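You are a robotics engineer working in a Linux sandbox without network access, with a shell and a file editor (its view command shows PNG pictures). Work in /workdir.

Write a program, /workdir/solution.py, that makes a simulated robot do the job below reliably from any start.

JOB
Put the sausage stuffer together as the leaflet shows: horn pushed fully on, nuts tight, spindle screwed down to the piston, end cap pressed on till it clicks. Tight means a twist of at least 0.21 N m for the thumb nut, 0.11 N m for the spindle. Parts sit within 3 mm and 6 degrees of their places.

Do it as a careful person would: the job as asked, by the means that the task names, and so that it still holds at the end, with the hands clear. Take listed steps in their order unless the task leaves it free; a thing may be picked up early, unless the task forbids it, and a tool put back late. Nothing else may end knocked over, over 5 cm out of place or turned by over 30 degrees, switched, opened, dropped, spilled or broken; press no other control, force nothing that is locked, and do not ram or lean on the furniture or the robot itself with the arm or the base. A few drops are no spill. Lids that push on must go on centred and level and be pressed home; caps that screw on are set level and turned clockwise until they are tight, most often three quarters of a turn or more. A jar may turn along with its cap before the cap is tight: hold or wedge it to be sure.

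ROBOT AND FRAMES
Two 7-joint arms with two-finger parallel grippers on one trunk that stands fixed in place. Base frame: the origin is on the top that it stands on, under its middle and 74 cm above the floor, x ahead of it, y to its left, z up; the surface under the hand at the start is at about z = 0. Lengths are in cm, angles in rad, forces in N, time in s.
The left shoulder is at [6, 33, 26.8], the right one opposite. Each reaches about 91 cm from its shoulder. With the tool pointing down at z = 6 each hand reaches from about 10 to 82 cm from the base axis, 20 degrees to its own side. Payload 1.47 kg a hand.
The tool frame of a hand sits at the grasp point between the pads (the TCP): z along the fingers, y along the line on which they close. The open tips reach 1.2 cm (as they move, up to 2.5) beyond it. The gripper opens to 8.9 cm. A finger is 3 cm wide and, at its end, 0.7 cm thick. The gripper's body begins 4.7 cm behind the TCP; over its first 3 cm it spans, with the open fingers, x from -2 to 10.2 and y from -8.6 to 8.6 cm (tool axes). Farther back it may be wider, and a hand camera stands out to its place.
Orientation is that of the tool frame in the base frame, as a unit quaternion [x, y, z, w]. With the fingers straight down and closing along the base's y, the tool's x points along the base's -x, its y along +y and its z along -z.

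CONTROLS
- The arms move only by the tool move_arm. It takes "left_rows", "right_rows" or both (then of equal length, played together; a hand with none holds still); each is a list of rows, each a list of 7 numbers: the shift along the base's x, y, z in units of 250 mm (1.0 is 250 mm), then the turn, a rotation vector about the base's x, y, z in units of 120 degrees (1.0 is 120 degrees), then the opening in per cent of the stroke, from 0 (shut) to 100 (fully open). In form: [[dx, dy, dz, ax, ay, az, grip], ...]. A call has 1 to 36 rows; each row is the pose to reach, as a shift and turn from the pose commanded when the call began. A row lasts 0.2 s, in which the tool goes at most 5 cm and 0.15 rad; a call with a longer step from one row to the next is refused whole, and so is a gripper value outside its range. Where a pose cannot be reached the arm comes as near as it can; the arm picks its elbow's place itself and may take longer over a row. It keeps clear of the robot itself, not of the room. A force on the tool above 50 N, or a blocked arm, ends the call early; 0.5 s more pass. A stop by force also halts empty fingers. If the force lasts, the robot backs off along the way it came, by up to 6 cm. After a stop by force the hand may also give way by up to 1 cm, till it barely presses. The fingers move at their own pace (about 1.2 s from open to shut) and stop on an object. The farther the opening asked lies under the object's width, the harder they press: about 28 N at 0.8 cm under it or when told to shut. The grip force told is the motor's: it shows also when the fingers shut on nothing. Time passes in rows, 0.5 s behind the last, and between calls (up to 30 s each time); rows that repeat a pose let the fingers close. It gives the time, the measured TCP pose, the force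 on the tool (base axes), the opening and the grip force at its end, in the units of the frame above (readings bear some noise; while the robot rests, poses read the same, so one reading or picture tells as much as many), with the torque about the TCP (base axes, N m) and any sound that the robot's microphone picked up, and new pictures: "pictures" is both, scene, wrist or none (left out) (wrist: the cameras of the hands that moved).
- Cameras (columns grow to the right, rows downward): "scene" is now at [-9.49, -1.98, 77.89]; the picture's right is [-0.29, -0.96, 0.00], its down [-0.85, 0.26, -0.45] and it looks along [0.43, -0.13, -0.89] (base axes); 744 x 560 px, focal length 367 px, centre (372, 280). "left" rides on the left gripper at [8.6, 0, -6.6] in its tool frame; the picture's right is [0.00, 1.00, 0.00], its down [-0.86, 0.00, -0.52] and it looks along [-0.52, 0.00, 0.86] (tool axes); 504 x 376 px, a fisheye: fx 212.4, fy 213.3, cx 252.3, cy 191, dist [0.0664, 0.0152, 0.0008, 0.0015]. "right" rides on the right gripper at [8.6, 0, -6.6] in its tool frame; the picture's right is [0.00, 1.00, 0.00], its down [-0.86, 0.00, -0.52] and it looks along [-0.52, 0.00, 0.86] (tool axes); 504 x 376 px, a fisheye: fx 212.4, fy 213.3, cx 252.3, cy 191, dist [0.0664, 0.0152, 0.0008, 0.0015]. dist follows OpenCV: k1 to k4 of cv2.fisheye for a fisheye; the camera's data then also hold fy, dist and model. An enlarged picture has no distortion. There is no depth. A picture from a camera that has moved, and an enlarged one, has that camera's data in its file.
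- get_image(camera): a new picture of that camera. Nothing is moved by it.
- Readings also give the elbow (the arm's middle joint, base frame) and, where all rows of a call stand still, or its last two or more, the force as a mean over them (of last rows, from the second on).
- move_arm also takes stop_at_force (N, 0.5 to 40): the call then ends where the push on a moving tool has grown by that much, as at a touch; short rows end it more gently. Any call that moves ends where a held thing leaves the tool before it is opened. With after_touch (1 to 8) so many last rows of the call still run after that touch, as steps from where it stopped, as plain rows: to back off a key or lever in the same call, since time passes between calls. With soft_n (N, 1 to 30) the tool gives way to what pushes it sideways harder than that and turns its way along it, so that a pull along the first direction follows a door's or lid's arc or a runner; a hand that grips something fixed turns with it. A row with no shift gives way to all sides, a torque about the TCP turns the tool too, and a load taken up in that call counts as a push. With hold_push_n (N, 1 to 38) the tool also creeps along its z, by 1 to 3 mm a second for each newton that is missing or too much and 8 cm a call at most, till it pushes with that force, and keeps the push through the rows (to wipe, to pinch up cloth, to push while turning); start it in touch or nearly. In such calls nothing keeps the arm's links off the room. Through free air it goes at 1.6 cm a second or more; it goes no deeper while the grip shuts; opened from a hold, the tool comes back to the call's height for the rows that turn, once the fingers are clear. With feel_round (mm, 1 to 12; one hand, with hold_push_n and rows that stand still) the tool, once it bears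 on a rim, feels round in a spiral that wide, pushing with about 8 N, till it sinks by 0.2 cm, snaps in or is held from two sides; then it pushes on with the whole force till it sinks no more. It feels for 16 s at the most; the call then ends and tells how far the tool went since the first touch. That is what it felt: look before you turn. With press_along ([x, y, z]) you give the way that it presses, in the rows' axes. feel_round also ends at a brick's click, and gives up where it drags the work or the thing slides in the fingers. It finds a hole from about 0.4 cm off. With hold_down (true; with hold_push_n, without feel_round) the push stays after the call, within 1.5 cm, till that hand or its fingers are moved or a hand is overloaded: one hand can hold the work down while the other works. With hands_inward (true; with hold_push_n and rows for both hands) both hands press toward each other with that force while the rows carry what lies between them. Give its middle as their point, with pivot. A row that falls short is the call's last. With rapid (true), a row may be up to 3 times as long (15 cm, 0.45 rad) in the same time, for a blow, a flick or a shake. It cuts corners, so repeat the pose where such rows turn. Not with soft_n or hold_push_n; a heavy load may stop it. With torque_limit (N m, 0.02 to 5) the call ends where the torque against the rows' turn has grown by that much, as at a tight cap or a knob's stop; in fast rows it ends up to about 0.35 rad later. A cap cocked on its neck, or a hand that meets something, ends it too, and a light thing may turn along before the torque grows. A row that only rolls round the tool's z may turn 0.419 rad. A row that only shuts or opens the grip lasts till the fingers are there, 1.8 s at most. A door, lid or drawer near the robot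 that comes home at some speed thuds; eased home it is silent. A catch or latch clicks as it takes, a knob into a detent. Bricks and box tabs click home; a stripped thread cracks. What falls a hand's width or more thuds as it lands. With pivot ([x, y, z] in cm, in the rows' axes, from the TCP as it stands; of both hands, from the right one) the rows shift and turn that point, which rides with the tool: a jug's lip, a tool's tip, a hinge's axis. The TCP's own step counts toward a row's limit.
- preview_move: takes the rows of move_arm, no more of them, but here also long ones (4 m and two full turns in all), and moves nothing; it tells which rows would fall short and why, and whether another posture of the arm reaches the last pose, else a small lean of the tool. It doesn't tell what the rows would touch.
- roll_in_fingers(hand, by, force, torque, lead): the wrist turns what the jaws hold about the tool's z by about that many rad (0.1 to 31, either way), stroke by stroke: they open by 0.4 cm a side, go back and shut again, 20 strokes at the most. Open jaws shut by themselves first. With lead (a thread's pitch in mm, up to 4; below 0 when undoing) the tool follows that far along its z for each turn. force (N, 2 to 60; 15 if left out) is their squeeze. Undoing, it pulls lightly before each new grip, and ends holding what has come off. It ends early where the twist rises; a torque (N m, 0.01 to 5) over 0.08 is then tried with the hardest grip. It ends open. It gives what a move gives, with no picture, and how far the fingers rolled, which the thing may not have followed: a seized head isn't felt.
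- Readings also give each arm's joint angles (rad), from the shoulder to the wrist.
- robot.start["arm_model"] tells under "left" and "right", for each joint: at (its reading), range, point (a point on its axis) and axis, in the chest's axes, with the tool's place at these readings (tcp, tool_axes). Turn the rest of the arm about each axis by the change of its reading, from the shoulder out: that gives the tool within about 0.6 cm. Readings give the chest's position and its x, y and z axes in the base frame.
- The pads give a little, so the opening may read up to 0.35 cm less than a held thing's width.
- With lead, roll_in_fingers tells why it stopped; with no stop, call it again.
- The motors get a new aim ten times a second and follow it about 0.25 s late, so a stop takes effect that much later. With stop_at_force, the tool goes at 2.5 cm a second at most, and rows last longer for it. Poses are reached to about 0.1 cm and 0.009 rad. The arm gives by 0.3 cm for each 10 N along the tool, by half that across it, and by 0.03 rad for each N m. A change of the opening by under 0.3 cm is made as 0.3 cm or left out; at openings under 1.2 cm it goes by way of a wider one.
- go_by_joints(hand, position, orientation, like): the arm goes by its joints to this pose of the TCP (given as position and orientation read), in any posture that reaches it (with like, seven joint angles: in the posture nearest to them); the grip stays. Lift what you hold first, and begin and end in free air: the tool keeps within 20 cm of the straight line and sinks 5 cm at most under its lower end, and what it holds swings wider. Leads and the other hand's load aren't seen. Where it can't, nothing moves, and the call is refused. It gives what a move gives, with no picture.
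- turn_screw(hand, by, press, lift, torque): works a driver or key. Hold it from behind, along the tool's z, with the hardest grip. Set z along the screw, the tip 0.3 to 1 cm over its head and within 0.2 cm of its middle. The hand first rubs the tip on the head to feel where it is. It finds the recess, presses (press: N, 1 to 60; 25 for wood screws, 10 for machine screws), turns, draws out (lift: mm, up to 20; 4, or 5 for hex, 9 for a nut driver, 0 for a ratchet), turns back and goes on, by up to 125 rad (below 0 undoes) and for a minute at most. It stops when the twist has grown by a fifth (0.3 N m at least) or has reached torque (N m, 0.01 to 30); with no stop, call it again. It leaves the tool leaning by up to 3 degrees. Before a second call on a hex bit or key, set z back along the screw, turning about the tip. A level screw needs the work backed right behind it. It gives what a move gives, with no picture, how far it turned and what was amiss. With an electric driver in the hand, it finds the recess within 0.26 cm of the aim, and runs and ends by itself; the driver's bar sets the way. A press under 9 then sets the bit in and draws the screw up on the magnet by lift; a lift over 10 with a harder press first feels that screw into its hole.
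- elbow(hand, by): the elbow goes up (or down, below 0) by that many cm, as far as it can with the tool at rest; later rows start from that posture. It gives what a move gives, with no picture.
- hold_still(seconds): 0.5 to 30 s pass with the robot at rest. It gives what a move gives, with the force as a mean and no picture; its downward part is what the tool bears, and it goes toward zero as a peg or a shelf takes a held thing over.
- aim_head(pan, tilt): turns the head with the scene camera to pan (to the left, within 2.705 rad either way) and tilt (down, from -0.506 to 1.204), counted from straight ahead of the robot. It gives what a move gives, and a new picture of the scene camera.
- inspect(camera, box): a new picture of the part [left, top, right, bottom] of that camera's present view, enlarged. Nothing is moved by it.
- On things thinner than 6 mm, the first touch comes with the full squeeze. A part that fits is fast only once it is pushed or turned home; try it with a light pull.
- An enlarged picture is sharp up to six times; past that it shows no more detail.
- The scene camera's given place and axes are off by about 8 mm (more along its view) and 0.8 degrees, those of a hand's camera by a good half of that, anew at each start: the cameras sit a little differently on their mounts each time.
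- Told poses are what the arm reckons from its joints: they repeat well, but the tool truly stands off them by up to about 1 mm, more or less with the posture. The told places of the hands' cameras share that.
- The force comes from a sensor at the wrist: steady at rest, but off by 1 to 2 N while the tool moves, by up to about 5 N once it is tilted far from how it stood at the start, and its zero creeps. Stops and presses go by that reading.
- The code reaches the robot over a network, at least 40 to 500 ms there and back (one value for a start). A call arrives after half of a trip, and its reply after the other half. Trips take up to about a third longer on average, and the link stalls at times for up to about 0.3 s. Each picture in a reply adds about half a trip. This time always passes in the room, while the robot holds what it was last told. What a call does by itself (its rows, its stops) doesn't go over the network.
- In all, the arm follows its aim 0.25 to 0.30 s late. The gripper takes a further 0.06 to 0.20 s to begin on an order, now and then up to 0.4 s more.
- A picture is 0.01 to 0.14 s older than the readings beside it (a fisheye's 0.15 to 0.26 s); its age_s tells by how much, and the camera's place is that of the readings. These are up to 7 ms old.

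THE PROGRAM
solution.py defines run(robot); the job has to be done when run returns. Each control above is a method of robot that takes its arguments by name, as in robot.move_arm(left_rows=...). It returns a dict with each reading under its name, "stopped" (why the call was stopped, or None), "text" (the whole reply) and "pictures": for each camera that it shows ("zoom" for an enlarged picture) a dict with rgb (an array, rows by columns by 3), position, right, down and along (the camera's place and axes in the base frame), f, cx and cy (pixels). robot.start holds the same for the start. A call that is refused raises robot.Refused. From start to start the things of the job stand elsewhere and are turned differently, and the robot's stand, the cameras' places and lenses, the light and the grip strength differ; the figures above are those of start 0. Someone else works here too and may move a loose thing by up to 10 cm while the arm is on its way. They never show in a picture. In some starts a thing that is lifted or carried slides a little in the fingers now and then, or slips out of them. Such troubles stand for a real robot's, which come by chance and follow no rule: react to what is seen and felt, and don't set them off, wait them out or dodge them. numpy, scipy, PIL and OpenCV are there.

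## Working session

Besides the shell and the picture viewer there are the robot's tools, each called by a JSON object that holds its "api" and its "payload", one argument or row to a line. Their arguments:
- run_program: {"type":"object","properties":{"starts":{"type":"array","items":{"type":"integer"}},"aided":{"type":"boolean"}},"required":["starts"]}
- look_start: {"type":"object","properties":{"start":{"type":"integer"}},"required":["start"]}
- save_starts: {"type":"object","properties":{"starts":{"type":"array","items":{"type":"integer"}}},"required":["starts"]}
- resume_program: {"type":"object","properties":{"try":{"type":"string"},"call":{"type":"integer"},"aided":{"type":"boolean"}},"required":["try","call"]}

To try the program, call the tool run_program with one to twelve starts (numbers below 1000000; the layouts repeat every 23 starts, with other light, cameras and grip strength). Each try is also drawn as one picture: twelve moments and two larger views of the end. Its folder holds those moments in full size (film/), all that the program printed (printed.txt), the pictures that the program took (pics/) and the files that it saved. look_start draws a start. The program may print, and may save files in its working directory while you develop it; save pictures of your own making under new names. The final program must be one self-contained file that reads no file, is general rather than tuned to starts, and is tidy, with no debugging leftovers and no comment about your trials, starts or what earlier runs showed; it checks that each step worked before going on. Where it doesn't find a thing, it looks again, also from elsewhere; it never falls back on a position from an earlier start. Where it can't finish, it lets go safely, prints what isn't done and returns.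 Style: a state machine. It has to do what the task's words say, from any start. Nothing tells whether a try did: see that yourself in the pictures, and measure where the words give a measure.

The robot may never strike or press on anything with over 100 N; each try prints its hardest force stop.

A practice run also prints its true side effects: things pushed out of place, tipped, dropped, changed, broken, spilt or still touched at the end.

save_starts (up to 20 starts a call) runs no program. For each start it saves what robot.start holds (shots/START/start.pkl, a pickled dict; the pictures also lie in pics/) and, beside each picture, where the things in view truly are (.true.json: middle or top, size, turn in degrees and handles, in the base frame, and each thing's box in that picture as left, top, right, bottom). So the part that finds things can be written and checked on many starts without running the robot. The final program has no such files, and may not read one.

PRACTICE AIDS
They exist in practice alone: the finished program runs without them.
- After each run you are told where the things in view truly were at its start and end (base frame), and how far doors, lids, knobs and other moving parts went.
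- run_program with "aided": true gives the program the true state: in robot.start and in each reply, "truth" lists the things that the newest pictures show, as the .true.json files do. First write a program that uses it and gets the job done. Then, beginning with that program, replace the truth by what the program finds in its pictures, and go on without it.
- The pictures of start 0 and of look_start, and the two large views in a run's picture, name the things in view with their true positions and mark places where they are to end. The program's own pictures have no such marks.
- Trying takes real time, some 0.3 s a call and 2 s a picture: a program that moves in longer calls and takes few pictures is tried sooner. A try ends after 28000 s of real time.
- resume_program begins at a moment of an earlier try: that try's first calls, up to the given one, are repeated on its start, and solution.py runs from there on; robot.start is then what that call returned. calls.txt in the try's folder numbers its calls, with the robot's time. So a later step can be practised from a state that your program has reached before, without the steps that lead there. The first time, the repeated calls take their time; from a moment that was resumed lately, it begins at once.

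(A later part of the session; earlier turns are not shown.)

```bash
cd /workdir; cat src/e_arm.py
```

```text
# ---------------------------------------------------------------------- arms

class Trouble(Exception):
    """A step did not go as planned."""


SWIVELS = vec(0.0, -0.35, 0.35, -0.7, 0.7, -1.1, 1.1)
PARKS = (-0.9, 2.0), (-0.4, 1.0), (-0.1, 0.7)       # lean of the upper arm, bend of the elbow
BENDS = vec([1, 0, 0, 0, 0, 0, 0], [0, 0.6, 0, 0, 0, -0.6, 0], [0, 0, 0, 0.6, 0, -0.6, 0], [-0.7, 0, 0.7, 0, 0, 0, 0],
            [0, 0, 0, 0, 0, 0, 1])      # changes of posture that keep the hand about upright
MAST = [drum(4.2, 0, 62), drum(6.0, 0, 2), box((-6, 6.8), (-2.4, 2.4), (9.5, 10.6)), box((-16, 2), (-8, 8), (62, 90)),
        box((-60, 0), (-3, 3), (0, 62))]
CRUISE = 13.0
TABLE_TOP = box((-150, 150), (-150, 150), (-10, 0))
UNDER_CRUISE = box((-150, 150), (-150, 150), (-10, CRUISE - 2.5))
LEAST_SAFETY = 0.5
FINEST = 38.0       # pixels to the centimetre; finer pictures show knurls and bevels that the outlines leave out


class Arm:
    """Readings, clearance and motion of one arm. A safety is a clearance in units of the one that is wanted."""

    def __init__(self, cell, name):
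        start = cell.robot.start
        self.cell, self.name = cell, name
        self.chain = Chain(start["arm_model"][name], np.array(start["chest position"]), 1 if name == "right" else -1)
        self.read(start)
        self.grip = self.opening
        self.load = np.zeros((0, 4))     # spheres in the tool frame round what the hand holds
        self.upright = np.zeros(3)       # the axis of a load that is to be carried upright, in the tool frame
        self.lens = start["pictures"][name]
        self.eye = self.tool.inverse() @ Picture(self.lens).told
        self.mount = np.zeros(6)

    def read(self, reply):
        def get(key):
            return np.array(reply[f"{self.name}_{key}"])
        self.tool = Pose(get("position"), Rotation.from_quat(get("orientation")).as_matrix())
        self.q, self.force = get("joint angles"), get("ft_force")
        self.opening, self.squeeze = float(get("opening")), float(get("grip_force"))

    @property
    def other(self):
        return self.cell.arms["left" if self.name == "right" else "right"]

    @property
    def camera(self):
        return (self.tool @ self.eye).nudged(self.mount)

    def in_tool(self):
        return np.concatenate([gripper_balls(self.opening), self.load])

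    def body(self, q=None):
        return joined(self.chain.balls(self.q[None] if q is None else q, self.in_tool()))

    def swept(self, postures, opening):
        """The room that the arm takes in all of these postures."""
        centres, radii = joined(self.chain.balls(postures, gripper_balls(opening)))
        return centres.reshape(1, -1, 3), np.tile(radii, len(centres))

    def column(self):
        """The part of the arm that no posture moves aside."""
        centres, radii = self.body()
        return np.r_[centres[0, :5], self.chain.points[1:2]][None], np.r_[radii[:5], 5.7]

    def safety(self, q, in_tool, things, other, margin, upright=np.zeros(3)):
        """How safe each posture is in each of seven respects; the hand wants `margin` from the things."""
        near, middle, hand = self.chain.balls(q, in_tool)
        centres, radii = joined([(near[0][:, 5:], near[1][5:]), middle, hand])
        upper_arm, forearm = (middle[0][:, :2], middle[1][:2]), (middle[0][:, -2:], middle[1][-2:])
        return np.stack([
            (gap_between(hand, joined([near, upper_arm])) - 1.6) / 1.6,
            gap_between(forearm, near) / 1.0,
            (gap_between((centres, radii), other) - 1.6) / 1.6,
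            (self.cell.room.distance(centres) - radii).min(1) / 2.0,
            (things.distance(hand[0]) - hand[1]).min(1) / margin,
            (self.chain.slack(q) - 0.01) / 0.08,
            1.5 - 2 * np.linalg.norm((self.chain.forward(q)[3] @ upright)[:, :2], axis=1)], 1)

    def rate(self, ways, opening, solids, spin=False, beside=None):
        """For each way (a few tool poses in a row) its cost and its best postures; no way through costs inf.
        With `spin`, the hand also has to be free to roll all round at the last pose; `beside` is the room that
        the other arm takes meanwhile."""
        leaning = np.array([tool_lean(way[-1]) for way in ways])
        keys = np.array([np.r_[way[0].p, way[-1].p, way[-1].R.ravel()] for way in ways]).round(3) + 0.0
        _, first, same = np.unique(keys, axis=0, return_index=True, return_inverse=True)
        ways, same = [ways[i] for i in first], same.ravel()

        def stacked(k):
            return (np.repeat([way[k].p for way in ways], len(SWIVELS), 0),
                    np.repeat([way[k].R for way in ways], len(SWIVELS), 0))

        q, found = self.chain.postures(*stacked(0), np.tile(SWIVELS, len(ways)))
        postures = [q]
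        for k in range(1, len(ways[0])):
            q, reached = self.chain.solve(q, *stacked(k), rounds=7)
            postures.append(q)
            found &= reached
        rolled = [np.c_[q[:, :6], np.full(len(q), roll)] for roll in np.linspace(-2.9, 2.9, 12)] if spin else []
        surroundings = gripper_balls(opening), Solids(solids), beside or self.other.column(), 0.8
        safety = np.where(found & np.repeat(leaning[first] < 1.0, len(SWIVELS)), 1.5, 0.0)
        for q in postures[::-1] + rolled:
            alive = safety >= LEAST_SAFETY
            if alive.any():
                safety[alive] = np.minimum(safety[alive], self.safety(q[alive], *surroundings).min(1))
        cost = 10 * (1.5 - safety) + np.abs(postures[0][:, 2]) + 0.2 * np.abs(postures[0] - self.q).sum(1)
        cost = np.where(safety >= LEAST_SAFETY, cost, np.inf).reshape(len(ways), -1)
        best = cost.argmin(1) + np.arange(len(ways)) * len(SWIVELS)
        return cost.min(1)[same] + 6 * leaning, np.stack(postures, 1)[best][same]

    def parks(self):
        """Postures that hold the hand high over the arm's own foot."""
        return np.array([[azimuth, lean, 0, bend, 0, 2.0, self.q[6].clip(-2.8, 2.8)]
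                         for azimuth in np.linspace(-2.8, 2.8, 17) for lean, bend in PARKS])

    def route(self, goal, solids):
        """A list of postures that leads to the goal, high over the table and clear of everything. Two trees of
        paths grow from the ends toward random postures, ever farther from the straight way, until they meet."""
        centres, radii = self.other.body()
        surroundings = self.in_tool(), Solids(solids + [UNDER_CRUISE]), (centres, radii + 1.5), 2.5, self.upright
        ends = np.array([self.q, goal])
        at_ends = self.safety(ends, *surroundings)

        def reach(a, b, wanted):
            way = np.linspace(a, b, 2 + int(np.abs(b - a).max() / 0.03))
            near_ends = at_ends - 0.15 + 0.7 * np.abs(way[:, None] - ends).max(2, keepdims=True)
            blocked = np.flatnonzero(np.any(self.safety(way, *surroundings) < np.minimum(near_ends.min(1), wanted), 1))
            return way[max(blocked[0] - 4, 0)] if len(blocked) else b

        dice, trees = np.random.default_rng(self.cell.calls), ([[ends[0]]], [[ends[1]]])
        for attempt in range(900):
            wanted, spread = np.interp(attempt, (300, 900), (1.0, 0.6)), min(attempt / 100, 0.8)
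            shares = dice.uniform(-0.3, 1.3, 3).clip(0, 1)[[0, 1, 1, 1, 1, 1, 2]]
            target = ends[0] + shares * (ends[1] - ends[0]) + spread * dice.normal(size=5) @ BENDS if attempt else goal
            for tree in trees[::-1 if attempt % 2 else 1]:
                path = min(tree, key=lambda path: np.linalg.norm((path[-1] - target)[:6]))
                target = reach(path[-1], target, wanted)
                tree.append(path + [target])
            if trees[0][-1][-1] is trees[1][-1][-1]:
                path, route = trees[0][-1] + trees[1][-1][-2::-1], [0]
                while route[-1] < len(path) - 1:
                    route.append(next((k for k in range(len(path) - 1, route[-1] + 1, -1)
                                       if reach(path[route[-1]], path[k], wanted) is path[k]), route[-1] + 1))
                return [path[k] for k in route]
        raise Trouble(f"the {self.name} arm finds no clear route")

    def follow(self, route, leg):
        """Goes through a route in legs short enough to be taken as they are planned. Tells whether it got to the
        end."""
        for a, b in zip(route, route[1:]):
            change = np.abs(b - a)
            legs = int(np.ceil(max(change[:6].max(), change[6] / 3) / leg)) if change.max() > 2e-3 else 0
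            for q in np.linspace(a, b, legs + 1)[1:]:
                stopped = self.glide(q) if len(self.load) else None
                if not stopped and (not len(self.load) or np.abs(q - self.q).max() > 0.1):
                    try:
                        stopped = self.swing(q)
                    except Trouble:
                        return False
                if stopped:
                    raise Trouble(f"the {self.name} arm was {stopped}")
                if np.ptp(self.chain.forward(np.array([q, self.q]))[0], axis=0).max() > 5:
                    return False
        return True

    def swing(self, goal):
        """Goes to a posture by the joints. Tells why it stopped, if it did."""
        tool = self.chain.pose(goal)
        return self.cell.call("go_by_joints", hand=self.name, like=goal.tolist(), position=tool.p.tolist(),
                              orientation=Rotation.from_matrix(tool.R).as_quat().tolist())["stopped"]

    def glide(self, goal):
        """Carries at a gentle pace along the way that the tool takes to a posture. Tells why it stopped, if it did."""
        _, _, p, R = self.chain.forward(np.linspace(self.q, goal, 21))
        shifts, turns = np.diff(p, axis=0), turn_of(R[1:] @ R[:-1].transpose(0, 2, 1))
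        rows = 20 * np.linalg.norm([shifts / 2.0, turns / 0.12], axis=2).max()
        _, _, p, R = self.chain.forward(np.linspace(self.q, goal, 2 + min(int(rows), 35)))
        return self.play(p[1:] - p[0], turn_of(R[1:] @ R[0].T))["stopped"]

    def go(self, goal, solids):
        legs = (0.5, 0.4, 0.3) if len(self.load) else (0.8, 0.5, 0.3)
        if not any(self.follow(self.route(goal, solids), leg) for leg in legs):
            raise Trouble(f"the {self.name} arm doesn't keep to its route")

    def park(self, solids, other_postures=None):
        """Parks where the arm hides little of the table, or leaves room for these postures of the other arm."""
        q = self.parks()
        ways = np.linspace(self.q, q, 9)[2:].reshape(-1, 7)
        safety = self.safety(ways, self.in_tool(), Solids(solids), self.other.column(), 2.5).min(1).reshape(-1, len(q))
        body = self.body(q)
        cost = 0.3 * np.abs(q - self.q).sum(1) + 10 * np.maximum(1.5 - safety[-1], 0) + 4 * (safety.min(0) < 1)
        if other_postures is None:
            cost += 20 * screened(self.cell.head, self.cell.spots, body).mean(1)
        else:
            needed = self.other.swept(other_postures, STROKE)
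            cost += 3 * np.maximum(6 - gap_between((body[0][:, 5:], body[1][5:]), needed), 0)
        for goal in q[np.argsort(cost)[:3]]:
            try:
                if np.abs(goal - self.q).max() > 0.1:
                    self.go(goal, solids)
                return
            except Trouble as trouble:
                print(trouble)
        raise Trouble(f"the {self.name} arm cannot get out of the way")

    def play(self, shifts, turns, **options):
        grips = np.full(len(shifts), np.clip(100 * self.grip / STROKE, 0, 100))
        rows = np.c_[shifts / 25, turns / (2 * PI / 3), grips].tolist()
        return self.cell.call("move_arm", **{f"{self.name}_rows": rows}, **options)

    def move(self, tool, step=3.0, rest=0, **options):
        """Goes straight to a pose, `step` cm a row, and stays there for `rest` rows."""
        shift, spin = tool.p - self.tool.p, turn_of(tool.R @ self.tool.R.T)
        count = min(int(np.ceil(max(1, np.linalg.norm(shift) / step, np.linalg.norm(spin) / 0.12))), 36 - rest)
        shares = np.minimum(np.arange(1, count + rest + 1) / count, 1)[:, None]
        return self.play(shares * shift, shares * spin, **options)

    def settle_at(self, tool, step=2.0):
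        """Goes to a pose as exactly as the arm can."""
        for _ in range(3):
            stopped = self.move(tool, step, rest=1, stop_at_force=8)["stopped"]
            miss = np.abs(self.tool.p - tool.p).max()
            if stopped or miss < 0.045:
                break
        if stopped or miss > 0.2:
            raise Trouble(f"the {self.name} hand is {miss:.1f} cm off its aim: {stopped}")

    def rise(self):
        """Takes the hand, and what it holds, straight up to the cruising height."""
        height = lowest(self.tool, self.in_tool())
        if height < 30:
            self.move(self.tool.shifted(max(CRUISE - height, 5.0) * UP), rest=1)

    def drive(self, way, force, depth, stay=False):
        """Pushes this way in small steps that give way to the sides, up to a force or a depth, and eases off again
        unless it is to stay. Gives the force reached."""
        start, unloaded, asked = self.tool.p, self.force, np.zeros(3)
        for _ in range(80):
            push = (unloaded - self.force) @ way
            aside = self.force - unloaded + push * way
            if push > force or (self.tool.p - start) @ way > depth:
                break
            step = 0.12 * way * (np.linalg.norm(aside) < 4) + 0.015 * aside
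            self.move(self.tool.shifted(step), rest=1)
            asked += step
        if not stay:
            self.move(self.tool.shifted(self.tool.p - start - asked), 0.4, rest=1)
        return push

    def roll(self, **options):
        """Turns what lies between the open fingers, and leaves them open. Tells why it stopped, if it did."""
        stopped = self.cell.call("roll_in_fingers", hand=self.name, **options)["stopped"]
        if self.squeeze > 5:
            self.set_grip(self.grip)
        self.grip = self.opening
        return stopped or ""

        self.grip = opening
        self.move(self.tool)

    def look(self, points):
        """An enlarged picture of the hand's camera that takes in these points."""
        pixels = lens_pixels(self.lens, self.camera.inverse() @ points)
        size = np.array(self.lens["rgb"].shape[1::-1])
        low = np.clip(pixels.min(0) - 2, 0, size - 12)
        high = np.clip(pixels.max(0) + 2, low + 12, size)
        zoom = self.cell.zoom(self.name, low, high)
        distance = np.median(np.linalg.norm(points - self.camera.p, axis=1))
        return Picture(resized(zoom, min(1.0, FINEST * distance / zoom["f"])), self.mount)

    def screens(self):
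        return placed(self.tool, gripper_screens(self.opening))


class Cell:
    """The robot with its two arms, and the table and walls around it."""

    def __init__(self, robot):
        self.robot, self.calls, self.heard = robot, 0, ""
        self.arms = {name: Arm(self, name) for name in HANDS}
        self.head = np.array(robot.start["pictures"]["scene"]["position"])
        self.table = self.room = self.counter = self.spots = self.patches = None

    def call(self, control, **arguments):
        self.calls += 1
        try:
            reply = getattr(self.robot, control)(**arguments)
        except self.robot.Refused as refusal:
            raise Trouble(f"{control} was refused: {refusal}") from refusal
        self.heard += str(reply.get("heard", ""))
        if control != "inspect":
            for arm in self.arms.values():
                arm.read(reply)
        return reply

    def zoom(self, camera, low, high):
        return self.call("inspect", camera=camera, box=[int(v) for v in (*low, *high)])["pictures"]["zoom"]

    def rest(self):
        """Lets the arms and the pictures catch up."""
        self.call("hold_still", seconds=0.5)

    def set_table(self, table):
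        """Walls stand at the table's back and right, a counter with things on it at its left."""
        depth, width = TABLE_HALF
        self.table = table
        self.room = Solids(MAST + placed(table, [box((depth, 200), (-200, 200), (0, 300)),
                                                 box((-200, 200), (-200, -width - 1.5), (0, 300))]))
        self.counter = placed(table, [box((-depth, depth), (width + 3, 200), (0, 26))])
        spots = table @ level_grid(np.arange(3 - depth, depth, 3.0), np.arange(3 - width, width, 3.0)).reshape(-1, 3)
        feet = [arm.chain.foot for arm in self.arms.values()] + [vec(0, 0, 0)]
        self.spots = spots[(spots[:, 0] > -3) & np.all([np.linalg.norm(spots - foot, axis=1) > 7 for foot in feet], 0)]
        ticks = np.arange(-1.25, 1.5, 0.5)
        self.patches = self.spots[:, None] + level_grid(ticks, ticks).reshape(-1, 3) @ table.R.T

    def body(self):
        """Spheres that fill out those parts of the robot that can hide the table."""
        mast = np.r_[np.arange(0, 25, 3.0)[:, None] * UP, list(product((0, 2.7, 5.4), (-1.2, 1.2), [10.5]))]
        return joined([arm.body() for arm in self.arms.values()] + [(mast[None], np.full(len(mast), 2.6))])
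```

```bash
cd /workdir; sed -n 1,400p src/g_job.py
```

```text
# ----------------------------------------------------------------------- job

SEEN = 0.4          # least share of an outline that a picture has to bear out
SEATED = 0.2        # how far short of its seat a part may be felt to stop
SHOWS_SEATED = 0.3  # and how far short it may show; heights are hard to see from above
TRIES = 16
LOOKS = 22
SHOVE = 6


class Job:
    """The state machine. Each state is a method that returns the next state, or raises Trouble."""

    def __init__(self, robot):
        self.cell = Cell(robot)
        self.scene = Scene(self.cell)
        self.todo = list(STEPS)
        self.calibrated = []
        self.arm = None
        self.grip = STEPS[0].grip
        self.grasp = None       # the tool's pose in the part's frame
        self.direct = False     # whether that grasp can put the part on
        self.held = None        # the part's pose in the tool frame while the hand has it
        self.source = None      # where it was taken from
        self.seat = None        # where the part is to end
        self.engaged = False    # whether the part is on its partner
        self.bracing = False    # whether the other hand is on the barrel
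        self.failed = []        # hands and postures in which taking the part went wrong
        self.fumbles = 0        # troubles since the hand took the part
        self.troubles = self.relays = 0

    def run(self, state=None):
        state = state or self.survey
        while state:
            try:
                state = state()
            except (Trouble, ValueError) as trouble:        # the latter where a fit or a plan breaks down
                print(f"{self.step.name if self.todo else 'the end'}: {trouble}")
                self.troubles += 1
                state = self.recover if self.troubles < TRIES else self.give_up

    @property
    def step(self):
        return self.todo[0]

    @property
    def back(self):
        return self.seat.R @ self.step.back

    def obstacles(self, *skip):
        return self.scene.solids(*skip) + self.cell.counter

    # ---- looking with a hand's camera

    def screens(self, *skip):
        screens = self.scene.solids(*skip) + self.arm.screens() + (self.arm.other.screens() if self.bracing else [])
        if self.held and self.step.name not in skip:
            screens += placed(self.arm.tool @ self.held, self.step.shape.solids)
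        return screens

    def see(self, shape, poses, skip, spread, radius, axes=LEVEL):
        """Looks for a shape near these poses; gives where it is and how well the picture bears that out."""
        screens, eye = self.screens(*skip), self.arm.camera.p
        points = poses[0] @ shape.outline(poses[0].inverse() @ eye)[0]
        points = points[~hidden(points, eye, screens + placed(poses[0], shape.solids))]
        if len(points) < 6:
            return poses[0], 0.0
        margins = np.r_[0.5 * np.eye(3), (radius + 0.3) * axes]
        picture = self.arm.look((points[:, None] + np.r_[margins, -margins]).reshape(-1, 3))
        results = []
        for pose in poses:
            rough = search(picture, shape, [pose], radius, screens, axes)[0]
            found, support = fit(shape, rough, [picture], spread, screens)
            shown = len(visible_outline(picture, shape, found, screens)[0])
            results.append((found, support * min(1.0, 1.3 * shown / len(points))))
        return max(results, key=lambda result: result[1])

    def see_near(self, pose, radius, askew=False):
        """Looks for the part near a pose; `askew`: it may also rest or lean on something."""
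        step = self.step
        middle, turning = Pose(pose @ step.shape.bounds().mean(0)), bool(step.shape.period) or pose.tilt > 0.2
        if askew:
            tilts = (0, 0), (0.3, 0), (0, 0.3), (-0.3, 0), (0, -0.3)
            nudges = [vec(0, 0, z, *tilt, 0) for z in (0, 0.7, 1.4) for tilt in tilts]
            give = 0.5, 0.15, 0.15
        else:
            nudges = [vec(0, 0, 0, 0, 0, 0.03 * radius * k) for k in (0, -1, 1, -2, 2, -3, 3)[:7 if turning else 1]]
            give = vec(0.05, 0.05, 0.05) * (step.name in self.scene.tumbled)
        own = middle.inverse() @ pose
        found, support = self.see(Group([(step.shape, own)]), [middle.nudged(nudge) for nudge in nudges], [step.name],
                                  (0.5, 0.5, *give, 0.1 * turning), radius)
        return found @ own, support

    def cap_is_reversed(self, pose):
        """Whether the cap's hole shows at the wrong end, or fails to show at the right one."""
        facing = pose.R[:, 2] @ unit(self.arm.camera.p - pose.p)
        end = CAP.turned_over(pose) if facing > 0 else pose
        picture = self.arm.look(end @ dots(1.5, 0))
        middle, rim = (np.median(sample(picture.smooth, picture.project(end @ dots(radius, 0, 16))))
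                       for radius in (0.15, 0.75))
        return facing > 0 if middle < 0.55 * rim else facing < -0.7

    def see_lying(self, radius):
        """Measures where the part lies; it is lost if it doesn't show within `radius` of where it was."""
        step, scene = self.step, self.scene
        before, tumbled = scene.poses[step.name], step.name in scene.tumbled
        pose, support = self.see_near(before, radius)
        if tumbled and step.shape is NUT:
            twin = self.see_near(NUT.turned_over(before), radius)     # from above, only an upright one is unmistakable
            pose, support = twin if twin[1] > support + 0.05 - 0.2 * before.R[2, 2] else (pose, support)
        if tumbled and support < SEEN + 0.2:
            askew = self.see_near(pose if support > SEEN else before, radius, askew=True)
            pose, support = askew if askew[1] > max(support + 0.15, SEEN + 0.2) else (pose, support)
        if support < SEEN + 0.1:
            scene.forget(step.name)
            raise Trouble("it isn't where it was")
        if tumbled and step.shape is CAP and self.cap_is_reversed(pose):
            pose = CAP.turned_over(pose)
        scene.move(step.name, pose)
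        if pose.R[:, 2] @ before.R[:, 2] < 0:
            raise Trouble("it lies the other way round")

    def see_load(self):
        """Finds how the part sits in the fingers, where it may have slid or swung; tells whether it shows."""
        arm, step, before = self.arm, self.step, self.held
        self.check_grip()
        pads = Pose((0, 0, finger_reach(self.grip.width) - 0.4))
        shape = Group([(step.shape, pads.inverse() @ before)])
        found, support = self.see(shape, [arm.tool @ pads], [step.name], (0.2, 0.1, 0.02, step.wobble, 0.03, 0.03),
                                  0.15, arm.tool.R.T[2:])
        rolls = {0, *np.round((-step.wobble, step.wobble), 1)}
        slight = [vec(roll, swing, 0) for swing in (0, -0.1, 0.1, -0.2, 0.2, -0.3, 0.3) for roll in rolls]
        slight += [twist * before.R[:, 2] for twist in (-0.08, 0.08, -0.16, 0.16, -0.24, 0.24) if step.shape is BARREL]
        wide = [vec(0, 0, 0)] + [vec(0, side * swing, 0) for swing in np.arange(0.4, 1.25, 0.1) for side in (-1, 1)]
        for turns, slide, enough in ((slight, 1.5, SEEN + 0.2), (wide, 2.6, SEEN)):
            if support < enough:
                slid = self.see(shape, [arm.tool @ pads @ Pose(R=turn(by)) for by in turns], [step.name],
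                                (0.3, 0.1, 0.3, step.wobble, 0.1, 0.05), slide, arm.tool.R.T[::2])
                found, support = slid if slid[1] > support + 0.15 else (found, support)
        if support >= SEEN:
            self.hold(arm.tool.inverse() @ found @ pads.inverse() @ before)
        if np.linalg.norm(turn_of(self.held.R @ before.R.T)) > 0.25:
            raise Trouble("it has swung in the fingers")
        return support >= SEEN

    def check_load(self):
        if not self.see_load():
            raise Trouble("it doesn't show in the fingers")

    def partners(self):
        """The partners' edges round the place where the part goes on, and that place."""
        step = self.step
        mouth = self.seat.shifted(step.entry * self.back)
        radius = 14 if step.standoff > 10 else np.abs(step.shape.bounds()).max(0)[:2].min() + 6
        members = [(SHAPES[name], mouth.inverse() @ self.scene.poses[name]) for name in step.partners]
        return Group(members, radius), mouth

    def see_seat(self, radius=0.5):
        """Measures the partners anew; tells whether they show."""
        shape, mouth = self.partners()
        found, support = self.see(shape, [mouth], self.step.partners, (0.3, 0.3, 0.02, 0, 0, 0.02), radius)
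        shows = support > SEEN - 0.1
        if shows:
            change = found @ mouth.inverse()
            self.seat = change @ self.seat
            for name in self.step.partners:
                self.scene.poses[name] = change @ self.scene.poses[name]
        return shows

    def see_on_seat(self, short, radius):
        """How far short of its seat the part shows, looked for within `radius` of `short`; None if it doesn't show."""
        step = self.step
        twist, rocking = step.play / 5 + step.hangs.tilt / 4, step.hangs.tilt / 3
        spread = np.r_[np.maximum(0.5 * np.abs(step.back), 0.05 + step.play), rocking, rocking, twist]

        def look():
            poses = [self.seat.shifted(short * self.back) @ Pose.flat(0, 0, 0, yaw) @ step.hangs
                     for yaw in {0, 0.7 * twist, -0.7 * twist}]
            return self.see(step.shape, poses, [step.name], spread, radius, UP[None] if step.back[2] else LEVEL)

        found, support = look()
        if support < SEEN + 0.25:
            self.scene.poses[step.name] = self.seat.shifted(short * self.back)
            before = self.seat, dict(self.scene.poses)
            again = look() if self.see_seat(0.8) else (found, support)
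            if again[1] > support + 0.1:        # the base has been dragged a little
                found, support = again
            else:
                self.seat, self.scene.poses = before
        if support < SEEN:
            return None
        self.scene.poses[step.name] = found
        return (found.p - (self.seat @ step.hangs).p) @ self.back

    def viewpoint(self):
        """The tool's pose near the seat in which the held part hides the least of its partners."""
        step, (shape, mouth) = self.step, self.partners()

        def shown(tool):
            eye = (tool @ self.arm.eye).nudged(self.arm.mount).p
            screens = (self.scene.solids(step.name) + placed(tool, gripper_screens(step.grip.width))
                       + placed(tool @ self.held, step.shape.solids))
            return np.sum(~hidden(mouth @ shape.outline(mouth.inverse() @ eye)[0], eye, screens))

        return max((self.aim(short, step.aside) for short in np.linspace(step.standoff, step.entry + 1, 6)), key=shown)

    # ---- the hand and its load

    def hold(self, held):
        step = self.step
        self.held, self.scene.held = held, step.name
        low, high = step.shape.bounds()[[0, -1]]
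        lattice = np.array(list(product(*np.linspace(low, high, 3).T)))
        self.arm.load = np.c_[held @ lattice, np.full(len(lattice), 0.3)]
        self.arm.upright = held.R[:, 2] * (step.shape is BARREL and self.source.tilt < 1)
        self.scene.poses[step.name] = self.arm.tool @ held

    def holds(self):
        return abs(self.arm.opening - self.grip.width) < 0.45 and self.arm.squeeze > 5

    def check_grip(self):
        if not self.holds():
            raise Trouble(f"the fingers don't hold it (they are {self.arm.opening:.1f} cm apart)")

    def let_go(self):
        self.held = self.scene.held = None
        self.arm.load, self.arm.upright = np.zeros((0, 4)), np.zeros(3)
        self.arm.set_grip(self.grip.loose)

    def unbrace(self):
        if self.bracing:
            helper = self.arm.other
            helper.move(helper.tool.shifted(1.5 * UP))
            helper.move(helper.tool @ Pose((0, 0, -7)), rest=1)
            self.bracing = False

    def aim(self, short, aside=0.0):
        """The tool's pose that has the held part this far short of its seat."""
        return self.seat.shifted(short * self.back) @ Pose((0, aside, 0)) @ self.held.inverse()

    def short(self):
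        return ((self.arm.tool @ self.held).p - self.seat.p) @ self.back

    # ---- planning

    def rate_taking(self, arm, grip, tools):
        """For each tool pose the cost of taking the part there, and its postures."""
        obstacles = self.obstacles(self.step.name)
        cost, postures = arm.rate([[tool.shifted(CRUISE * UP), tool.shifted(1.2 * UP)] for tool in tools],
                                  grip.gape, obstacles)
        balls = np.r_[gripper_balls(grip.gape), gripper_balls(grip.width)]
        gaps = Solids(obstacles + [TABLE_TOP]).distance(np.array([tool @ balls[:, :3] for tool in tools])) - balls[:, 3]
        return np.where(gaps.min(1) > 0.05, cost + grip.penalty, np.inf), postures

    def rate_putting(self, arm, grasps):
        """For each grasp the cost of the best way round to put the part on, its postures and that seat."""
        step = self.step
        seats = [self.scene.poses[step.partners[0]] @ Pose(step.seat) @ alike for alike in step.alike]
        back = seats[0].R @ step.back
        lift = max(CRUISE - seats[0].p[2] - step.standoff * back[2] - step.shape.bounds()[0, 2], 0)
        stages = (step.aside, step.standoff * back + lift * UP), (step.aside, step.standoff * back), (0, 1.2 * UP)
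        cost, postures = arm.rate([[(seat @ Pose((0, aside, 0)) @ grasp).shifted(shift) for aside, shift in stages]
                                   for grasp in grasps for seat in seats],
                                  step.grip.loose, self.obstacles(step.name), spin=step.pitch > 0)
        best = cost.reshape(len(grasps), -1).argmin(1)
        rows = np.arange(len(grasps)) * len(seats) + best
        return cost[rows], postures[rows], [seats[i] for i in best]

    def rate_bracing(self, arm, postures):
        """The other hand's cheapest way to hold the barrel while `arm` is in these postures."""
        step = self.step
        tools = [self.scene.poses["barrel"] @ brace for brace in BRACES]
        cost, holds = arm.other.rate([[tool @ Pose((0, 0, -back)) for back in (8, 4, 0)] for tool in tools],
                                     0, self.obstacles("barrel", step.name),
                                     beside=arm.swept(postures, step.grip.loose))
        return cost.min(), holds[cost.argmin()], tools[cost.argmin()]

    def rate_mounting(self, arm, grasps):
        """For each grasp the cost of putting the part on, the other hand's help included, and its postures."""
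        cost, postures, _ = self.rate_putting(arm, grasps)
        if self.step.braced:
            for i in np.flatnonzero(np.isfinite(cost)):
                cost[i] += max(self.rate_bracing(arm, postures[i])[0] - 2, 0)
        return cost, postures

    def rate_lying(self, poses):
        """For each of these poses on the table, the cost of taking the part from there to its seat."""
        grip, best = self.step.grip, np.full(len(poses), 40.0)
        grasps = grip.grasps(self.step.leans)
        for arm in self.cell.arms.values():
            cost = self.rate_mounting(arm, grasps)[0]
            for i in np.argsort(cost)[:min(3, np.isfinite(cost).sum())]:
                best = np.minimum(best, cost[i] + self.rate_taking(arm, grip, [pose @ grasps[i] for pose in poses])[0])
        return best

    def laying(self, grip, grasp):
        """The part's pose in which this grasp lets it go on the table, and how far that is tipped from lying flat."""
        step, balls = self.step, gripper_balls(grip.loose)
        balls[:, 3] += 0.8 * (balls[:, 2] < -1)
        lies = min((Pose(R=turn(step.lies)) @ alike for alike in step.alike), key=lambda lies: tool_lean(lies @ grasp))
        axis = unit(np.cross(UP, (lies @ grasp).R[:, 2]))
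        for tipped in np.arange(0, PI, 0.05):
            pose = step.shape.resting(turn(tipped * axis) @ lies.R)
            sunk = max(-lowest(pose @ grasp, balls), 0)
            if sunk < 0.7 and tool_lean(pose @ grasp) < 0.96:
                break
        return pose.shifted(sunk * UP), tipped

    def choose(self, direct):
        """The cheapest way to take the part: its cost, hand, grip, grasp and postures; `direct`: it also puts it on."""
        step, best = self.step, (np.inf,)
        spare = RESCUES.get(step.name, ()) if self.scene.poses[step.name].tilt > 1 else step.spare
        for arm, grip in product(self.cell.arms.values(), (step.grip, *(() if direct else spare))):
            plain = grip.grasps(step.leans if direct else grip.leans)
            grasps = [alike @ grasp for grasp, alike in product(plain, step.alike)]
            cost, postures = self.rate_taking(arm, grip, [self.scene.poses[step.name] @ grasp for grasp in grasps])
            if not np.isfinite(cost.min()):
                continue
            if direct:
                more, then = (np.repeat(rated, len(step.alike), 0) for rated in self.rate_mounting(arm, plain))
                cost, postures = cost + more, np.concatenate([postures, then], 1)
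            else:
                cost += np.repeat([20 * self.laying(grip, grasp)[1] for grasp in plain], len(step.alike))
            for name, posture in self.failed:
                cost += (name == arm.name) * (1 + 4 * (np.abs(postures[:, 0] - posture).max(1) < 0.4))
            if cost.min() < best[0]:
                best = cost.min(), arm, grip, grasps[cost.argmin()], postures[cost.argmin()]
        return best

    def choose_shove(self):
        """The cheapest way to push the part toward a free place: the hand, its tool poses and postures."""
        step, pose = self.step, self.scene.poses[self.step.name]
        part, things = Solids(placed(pose, step.shape.solids)), self.obstacles(step.name)
        points, all_things = pose @ step.shape.outline(OBLIQUE)[0][::3], Solids(things + self.cell.room.items)
        balls, backs = gripper_balls(0), np.arange(0, 14, 0.5)
        middle = np.r_[points.mean(0)[:2], max(points[:, 2].min(), 0) + 0.4]
        goals = np.array([place.p for place in self.scene.free_places(step.name, Pose(R=pose.R))])
        ways, left = [], []
        for angle in ALL_ROUND:
            way = heading(angle)
            gaps = all_things.distance(points + 0.3 * UP + np.arange(SHOVE + 1)[:, None, None] * way)
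            for yaw, lean in product(angle + ALL_ROUND[::6], (0, -0.4, 0.4)):
                tool = tool_down(middle + 1.5 * abs(np.sin(lean)) * UP, yaw, lean) @ Pose((0, 0, -finger_reach(0)))
                clear = (part.distance(tool @ balls[:, :3] - backs[:, None, None] * way) - balls[:, 3]).min(1) > 0.5
                tool = tool.shifted(-backs[clear.argmax()] * way)
                ways.append([tool.shifted(CRUISE * UP), tool, tool.shifted(SHOVE * way)])
                left.append(np.linalg.norm(middle + SHOVE * way - goals, axis=1).min() + 2 * abs(np.cos(yaw - angle))
                            if gaps.min() > min(gaps[0].min(), 0.3) - 0.1 else np.inf)
        best = (np.inf,)
        for arm in self.cell.arms.values():
            cost, postures = arm.rate(ways, 0, things)
            cost += 2 * np.array(left)
            if cost.min() < best[0]:
                best = cost.min(), arm, ways[cost.argmin()], postures[cost.argmin()]
        if not np.isfinite(best[0]):
            self.scene.forget(step.name)
            raise Trouble("neither hand can get at it")
        return best[1:]

    def travel(self, postures, *skip):
        """Parks the other arm clear of these postures and goes to the first of them."""
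        self.arm.other.park(self.obstacles(*skip), postures)
        self.arm.go(postures[0], self.obstacles(*skip))

    # ---- states

    def survey(self):
        """Looks over the whole table with the head."""
        scene = self.scene
        scene.looks += 1
        scene.clear_view()
        scene.survey(scene.overview())
        if len(self.calibrated) == 2:
            return self.seek
        if scene.lost.keys() & {"base", "leaflet"}:
            raise Trouble("the base and the leaflet don't both show")
        return self.calibrate

    def seek(self):
        """Goes on looking, by turns with the hands and the head, as long as something is lost."""
        scene = self.scene
        if scene.lost and scene.looks < LOOKS:
            return self.survey if scene.looks % 8 == 1 or scene.doubt is None else self.hunt
        if scene.lost.keys() & {"base", scene.carrier(self.step.name)}:
            print("Not found: " + ", ".join(scene.lost))
            return self.give_up
        return self.carry if self.held else self.approach

    def hunt(self):
        """Takes a free hand's camera over the most doubtful patch of the table."""
        scene, target = self.scene, self.scene.most_doubtful()
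        scene.looks += 1
        scene.doubt *= 1 - 0.6 * scene.nearness(target, 9)
        offsets = [vec(0, 0, 0)] + [out * heading(angle) for out in (7, 13) for angle in ALL_ROUND[::3]]
        tools = [tool_down(target + offset + height * UP, yaw) @ Pose((-4, 0, 0))
                 for offset in offsets for yaw in ALL_ROUND[::4] for height in (26, 34)]
        views = []
        for arm in self.cell.arms.values():
```

```bash
cd /workdir; sed -n 400,760p src/g_job.py
```

```text
        for arm in self.cell.arms.values():
            if not len(arm.load):
                cost, postures = arm.rate([[tool] for tool in tools], STROKE, self.obstacles())
                cost += [scene.rate_view(arm, tool, target) for tool in tools]
                views.append((cost.min(), arm, postures[cost.argmin()]))
        cost, arm, postures = min(views, key=lambda view: view[0])
        if np.isfinite(cost):
            arm.set_grip(STROKE)
            arm.other.park(self.obstacles(), postures)
            arm.go(postures[0], self.obstacles())
            self.cell.rest()
            scene.examine(arm.look(target + np.r_[dots(15, 0), dots(10, 10)]), arm.screens())
        return self.seek

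    def calibrate(self):
        """Finds how a hand's camera sits on its mount, from four views of the base with only the wrist rolled."""
        arm = self.arm = next(arm for arm in self.cell.arms.values() if arm.name not in self.calibrated)
        base = self.scene.poses["base"]
        spots = [base @ vec(x, y, 22) for x, y in ((0, 4.5), (0, 0), (4, 4.5), (-4, 4.5), (0, 9), (0, -5))]
        tools = [tool_down(spot, yaw) for spot in spots for yaw in (0, PI)]
        cost, postures = arm.rate([[tool] for tool in tools], STROKE, self.obstacles(), spin=True)
        if not np.isfinite(cost.min()):
            raise Trouble(f"the {arm.name} hand can't get over the base")
        postures = np.repeat(postures[np.argmin(cost + 0.3 * np.arange(len(cost)))], 4, 0)
        postures[:, 6] = np.linspace(2.3, -2.3, 4) * (1 if arm.q[6] > 0 else -1)
        self.travel(postures)
        pictures, places, turns = [], [], (0, -0.04, 0.04, -0.08, 0.08)
        for posture in postures:
            arm.go(posture, self.obstacles())
            self.cell.rest()
            found, support = self.see(BASE, [base @ Pose.flat(0, 0, 0, yaw) for yaw in turns], ["base"],
                                      (1, 1, 0.5, 0.01, 0.01, 0.05), 3.5)
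            if support < SEEN:
                self.scene.forget("base")
                raise Trouble("the base isn't where it was")
            base, turns = Pose.flat(*base.p, found.yaw), (0,)
            places.append(found.p)
            pictures.append(arm.look(found @ BASE.outline(50 * UP)[0]))
        shifts = np.concatenate([np.c_[LEVEL.T, -picture.told.R] for picture in pictures])
        rough = np.linalg.lstsq(shifts, np.concatenate(places), rcond=None)[0]
        base, mount = Pose.flat(*rough[:2], 0, base.yaw), np.r_[rough[2:], 0, 0, 0]

        def unpack(x):
            return base.nudged(x[:6]), [picture.told.nudged(mount + x[6:]) for picture in pictures]

        x, support = adjust(BASE, pictures, unpack, (1, 1, 0, 0.003, 0.003, 0.05, 0.7, 0.7, 0.7, 0.007, 0.007, 0.007),
                            (12, 8, 5, 3, 2.5, 2.5), self.scene.solids("base"))
        if support < SEEN + 0.15:
            raise Trouble(f"the {arm.name} camera's views of the base don't agree")
        arm.mount, self.troubles = mount + x[6:], 0
        base = unpack(x)[0]
        self.scene.anchor(Pose.flat(*base.p[:2], 0, base.yaw))
        self.calibrated.append(arm.name)
        return self.calibrate if len(self.calibrated) < 2 else self.survey

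    def approach(self):
        """Chooses hand and grasp, goes over the part and measures where it lies."""
        step = self.step
        choice = direct = self.choose(direct=True)
        relay = step.relay + 100 * self.relays
        if direct[0] > relay + 3:
            other = self.choose(direct=False)
            choice = other if other[0] + relay < direct[0] else direct
        if (not np.isfinite(choice[0]) or len(self.failed) > 3) and step.name not in self.scene.rides_on:
            return self.shove
        if not np.isfinite(choice[0]):
            raise Trouble("neither hand can take it")
        self.direct = choice is direct
        _, self.arm, self.grip, self.grasp, postures = choice
        self.failed.append((self.arm.name, postures[0]))
        self.arm.set_grip(self.grip.gape)
        self.travel(postures)
        self.cell.rest()
        self.see_lying(2.0)
        if not np.isfinite(self.rate_taking(self.arm, self.grip, [self.scene.poses[step.name] @ self.grasp])[0][0]):
            raise Trouble("it lies too badly for this grasp")
        return self.take

    def shove(self):
        """Pushes a part that lies too badly to be taken a little way toward free room, with the closed fingers."""
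        step, scene = self.step, self.scene
        self.failed = []
        self.arm, ways, postures = self.choose_shove()
        self.arm.set_grip(0)
        self.travel(postures)
        if not self.arm.move(ways[1], 1.0, stop_at_force=4)["stopped"]:
            self.arm.move(ways[2], 0.5, stop_at_force=7)
            scene.move(step.name, scene.poses[step.name].shifted(self.arm.tool.p - ways[1].p))
            self.arm.move(self.arm.tool.shifted(unit(ways[1].p - ways[2].p)))
        self.arm.rise()
        scene.tumbled.add(step.name)
        scene.forget(step.name)
        raise Trouble("it had to be pushed clear")

    def take(self):
        arm, step = self.arm, self.step
        arm.move(self.scene.poses[step.name] @ self.grasp @ Pose((0, 0, -3.5)), rest=2, stop_at_force=8)
        self.see_lying(0.5)
        self.source = self.scene.poses[step.name]
        self.grip_at(self.source @ self.grasp)
        self.failed.pop()
        self.fumbles = 0
        self.scene.lift(step.name)
        arm.move(arm.tool.shifted(CRUISE * UP), 2.0)
        self.check_grip()
        return self.carry

    def grip_at(self, tool):
        arm, step = self.arm, self.step
        reply = arm.move(tool, 1.0, rest=1, stop_at_force=8)
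        if np.linalg.norm(arm.tool.p - tool.p) > 0.3:
            raise Trouble(f"the hand doesn't get down to it: {reply['stopped']}")
        arm.set_grip(self.grip.shut)
        self.check_grip()
        held = arm.tool.inverse() @ self.scene.poses[step.name]
        self.hold(held.shifted(-(held @ self.grasp.p) * vec(0, 1, 0)))

    def set_down(self):
        """Lays the part on a free spot, from where it can be taken in a better way."""
        if self.relays > 5:
            raise Trouble("no grasp brings it to its seat")
        self.lay_down()
        self.relays += 1
        return self.approach

    def lay_down(self):
        arm, step = self.arm, self.step
        lies = step.shape.resting(turn(step.lies))
        places = self.scene.free_places(step.name, lies)
        tool = self.laying(self.grip, self.held.inverse())[0] @ self.held.inverse()
        cost, postures = arm.rate([[(place @ tool).shifted(up * UP) for up in (CRUISE, 1.2)] for place in places],
                                  self.grip.loose, self.obstacles(step.name))
        if not np.isfinite(cost.min()):
            raise Trouble("there is no free spot for it")
        cost += self.rate_lying([place @ lies for place in places]) + 0.02 * np.arange(len(places))
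        place = places[cost.argmin()]
        self.travel(postures[cost.argmin()], step.name)
        self.cell.rest()
        self.see_load()
        tool = place @ self.laying(self.grip, self.held.inverse())[0] @ self.held.inverse()
        arm.move(tool.shifted(2 * UP), stop_at_force=8)
        arm.move(tool.shifted(-0.5 * UP), 0.2, stop_at_force=3)
        self.let_go()
        self.scene.poses[step.name] = place @ lies
        arm.rise()

    def carry(self):
        arm, step = self.arm, self.step
        if not self.direct or self.fumbles > 2:
            return self.set_down
        cost, postures, seats = self.rate_putting(arm, [self.held.inverse()])
        if not np.isfinite(cost[0] + (self.rate_bracing(arm, postures[0])[0] if step.braced else 0)):
            return self.set_down
        self.seat = seats[0]
        self.travel(postures[0], step.name)
        return self.brace if step.braced else self.align

    def brace(self):
        """The other hand holds the barrel down: its closed fingers push from the rim toward the middle of the foot."""
        helper = self.arm.other
        _, postures, tool = self.rate_bracing(self.arm, self.rate_putting(self.arm, [self.held.inverse()])[1][0])
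        helper.set_grip(0)
        helper.go(postures[0], self.obstacles(self.step.name))
        self.bracing = True
        helper.move(tool.shifted(0.6 * UP), 1.0, rest=1, stop_at_force=8)
        to_foot = unit(self.scene.poses["barrel"].p - tool @ vec(0, 0, finger_reach(0)))
        if helper.drive(to_foot, 22, 1.6, stay=True) < 22:
            raise Trouble("the other hand doesn't bear on the barrel's rim")
        return self.align

    def align(self):
        """Looks at the part and at its seat from close by, and brings the part just short of its partner."""
        arm, step = self.arm, self.step
        arm.move(self.aim(step.standoff, step.aside), 2.0)
        arm.move(self.viewpoint(), 2.0, rest=2)
        self.check_load()
        if not self.see_seat():
            self.scene.forget("base")
            raise Trouble(f"the {step.partners[0]} isn't where it was")
        arm.move(self.aim(step.entry + 1.0), 2.0, stop_at_force=8)
        self.engaged, self.cell.heard = True, ""
        arm.settle_at(self.aim(step.entry + 0.4))
        self.check_grip()
        return self.insert

    def insert(self):
        """Slides or pushes the part on, to its seat or to the start of its thread."""
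        arm, step = self.arm, self.step
        if not step.braced:
            depth = self.short() - step.travel + 0.3 + 0.03 * step.push
            arm.move(arm.tool.shifted(-depth * self.back), 0.25, rest=1, stop_at_force=step.push, soft_n=1.5)
            self.check_grip()
        if self.short() > step.travel + SEATED / 2:
            arm.drive(-self.back, step.push, self.short() - step.travel + 0.8)
        if self.short() > step.entry - 0.3 and not step.braced:
            arm.move(arm.tool, rest=5, hold_push_n=8, press_along=(-self.back).tolist(), feel_round=3)
        self.cell.rest()
        self.check_load()
        if self.short() > step.travel + SEATED + (0 if step.braced else SEATED + step.play):
            raise Trouble(f"it sticks {self.short() - step.travel:.1f} cm short")
        return self.screw if step.pitch else self.click if step.click else self.release

    def screw(self):
        """Turns the part down its thread until it is tight. A wrist that runs out of room is rolled back first."""
        arm, step = self.arm, self.step
        aside = arm.tool @ (self.held @ step.grip.tips * vec(1, 0, 1)) - self.seat.p if self.held else np.zeros(3)
        short, stopped = (self.scene.poses[step.name].p - self.seat.p) @ self.back, ""
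        self.let_go()
        for _ in range(9):
            height = short + step.grip.tips[2] + finger_reach(step.grip.width)
            yaw = tool_yaw(arm.tool) + (2.0 if stopped else 0.0)
            arm.settle_at(tool_down(self.seat.p + (*aside[:2], height), yaw))
            before = arm.tool.p[2]
            stopped = arm.roll(lead=10 * step.pitch, torque=step.torque,
                               by=min(31.0, 2 * PI * (max(short, 0) + 0.15) / step.pitch))
            self.cell.rest()
            short = self.see_on_seat(short + arm.tool.p[2] - before, 1.0)
            if short is None:
                raise Trouble("it doesn't show on its thread")
            if "torque" in stopped:
                if short < SHOWS_SEATED:
                    return self.release
                arm.roll(lead=-10 * step.pitch, by=-PI)
                raise Trouble(f"it binds on its thread, {short:.1f} cm short")
        raise Trouble(f"it doesn't come tight, {short:.1f} cm short: {stopped}")

    def click(self):
        """Presses the cap home with the closed fingers; it would slide between them."""
        arm, step = self.arm, self.step
        over = tool_down(self.seat @ ((step.entry + CAP_TOP + finger_reach(0)) * UP), tool_yaw(arm.tool))
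        self.let_go()
        arm.move(over.shifted(UP))
        arm.set_grip(0)
        arm.settle_at(over.shifted(0.3 * UP))
        arm.move(over.shifted(-step.entry * UP), 0.2, stop_at_force=3)
        arm.drive(-UP, step.click, step.entry)
        arm.move(over.shifted(UP))
        if "snap" not in self.cell.heard and "click" not in self.cell.heard:
            raise Trouble("it doesn't click")
        return self.release

    def release(self):
        """Lets go, draws back and checks that the part sits where it should."""
        step = self.step
        self.let_go()
        self.arm.rise()
        short = self.see_on_seat(0.0, 1.2)
        if short is None or short > SHOWS_SEATED + step.play:
            raise Trouble("it doesn't sit on its seat")
        self.unbrace()
        self.scene.mount(step.name, self.seat @ step.hangs)
        if step.name == "spindle":
            self.turn_spindle_frame()
        self.todo.pop(0)
        self.troubles, self.relays, self.engaged, self.failed, self.seat = 0, 0, False, [], None
        return self.seek if self.todo else self.finish

    def turn_spindle_frame(self):
        """Lays the spindle's x through the corner of its hexagon that points most nearly along the base's x."""
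        place, yaw = self.scene.poses["spindle"].p, self.scene.poses["base"].yaw
        poses = [Pose.flat(*place, yaw + k * PI / 30) for k in (0, -1, 1, -2, 2, -3, 3, -4, 4, 5)]
        found, support = self.see(HEX, poses, ["spindle"], (0.05, 0.05, 0, 0, 0, 0.1), 0.12)
        twist = wrap(found.yaw - yaw, PI / 3) if support > SEEN else 0.0
        self.scene.poses["spindle"] = Pose.flat(*place, yaw + twist)

    def recover(self):
        """Draws back from whatever went wrong, and goes on from where the part now is."""
        if self.arm is None:
            return self.survey
        if self.held and self.holds():
            self.fumbles += 1
            self.withdraw()
            return self.seek
        if self.held and not self.engaged:
            self.scene.tumbled.add(self.step.name)
            if np.linalg.norm((self.arm.tool @ self.held).p[:2] - self.source.p[:2]) < 2:
                self.scene.poses[self.step.name] = self.source
            else:
                self.hold(self.held)
                self.scene.forget(self.step.name)
        self.let_go()
        self.arm.rise()
        if self.engaged:
            return self.regrip
        self.unbrace()
        return self.survey if len(self.calibrated) < 2 else self.seek

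    def withdraw(self):
        """Takes the held part off its partner, the way it went on, and up."""
        arm, step = self.arm, self.step
        if self.engaged and step.braced:
            arm.drive(self.back, step.push, step.entry + 0.5 - self.short())
            self.cell.rest()
            self.see_load()
            if self.short() < step.entry:
                self.let_go()
                raise Trouble("it doesn't come off again")
        if self.engaged:
            arm.move(arm.tool.shifted((step.entry + 3 - self.short()) * self.back), 0.3, soft_n=1.5)
        self.engaged = False
        self.unbrace()
        arm.rise()

    def regrip(self):
        """Takes hold again of a part that was let go on its partner but isn't home."""
        arm, step = self.arm, self.step
        short = self.see_on_seat(step.entry / 2, step.entry / 2 + 0.5)
        if short is None:
            self.engaged = False
            self.scene.tumbled.add(step.name)
            self.scene.forget(step.name)
            raise Trouble(f"it isn't on the {step.partners[0]}")
        if step.pitch and short < step.travel + SEATED:
            return self.screw
        tool = min((self.seat.shifted(short * self.back) @ alike @ self.grasp for alike in step.alike),
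                   key=lambda tool: np.linalg.norm(turn_of(tool.R @ arm.tool.R.T)))
        self.seat = (tool @ self.grasp.inverse()).shifted(-short * self.back)
        self.scene.poses[step.name] = tool @ self.grasp.inverse()
        arm.move(tool.shifted(3 * UP))
        self.grip_at(tool)
        return self.insert

    def give_up(self):
        """Lays down what the hand holds, or leaves it on its partner, and draws the hands back."""
        for action in (self.unload, self.let_go, self.arm.rise, self.unbrace) if self.arm else ():
            try:
                action()
            except Trouble as trouble:
                print(trouble)
        return self.finish

    def unload(self):
        if self.held and self.holds() and not self.engaged:
            try:
                self.withdraw()
                self.lay_down()
            except Trouble:
                height = lowest(self.arm.tool, self.arm.in_tool())
                self.arm.move(self.arm.tool.shifted(-height * UP), 1.0, stop_at_force=3)

    def finish(self):
        try:
            if self.arm:
                self.arm.park(self.obstacles())
        except Trouble as trouble:
            print(trouble)
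        left = ", ".join(step.name for step in self.todo)
        print(f"Not done: {left}" if left else "The stuffer is put together.")
        return None


def run(robot):
    Job(robot).run()
```

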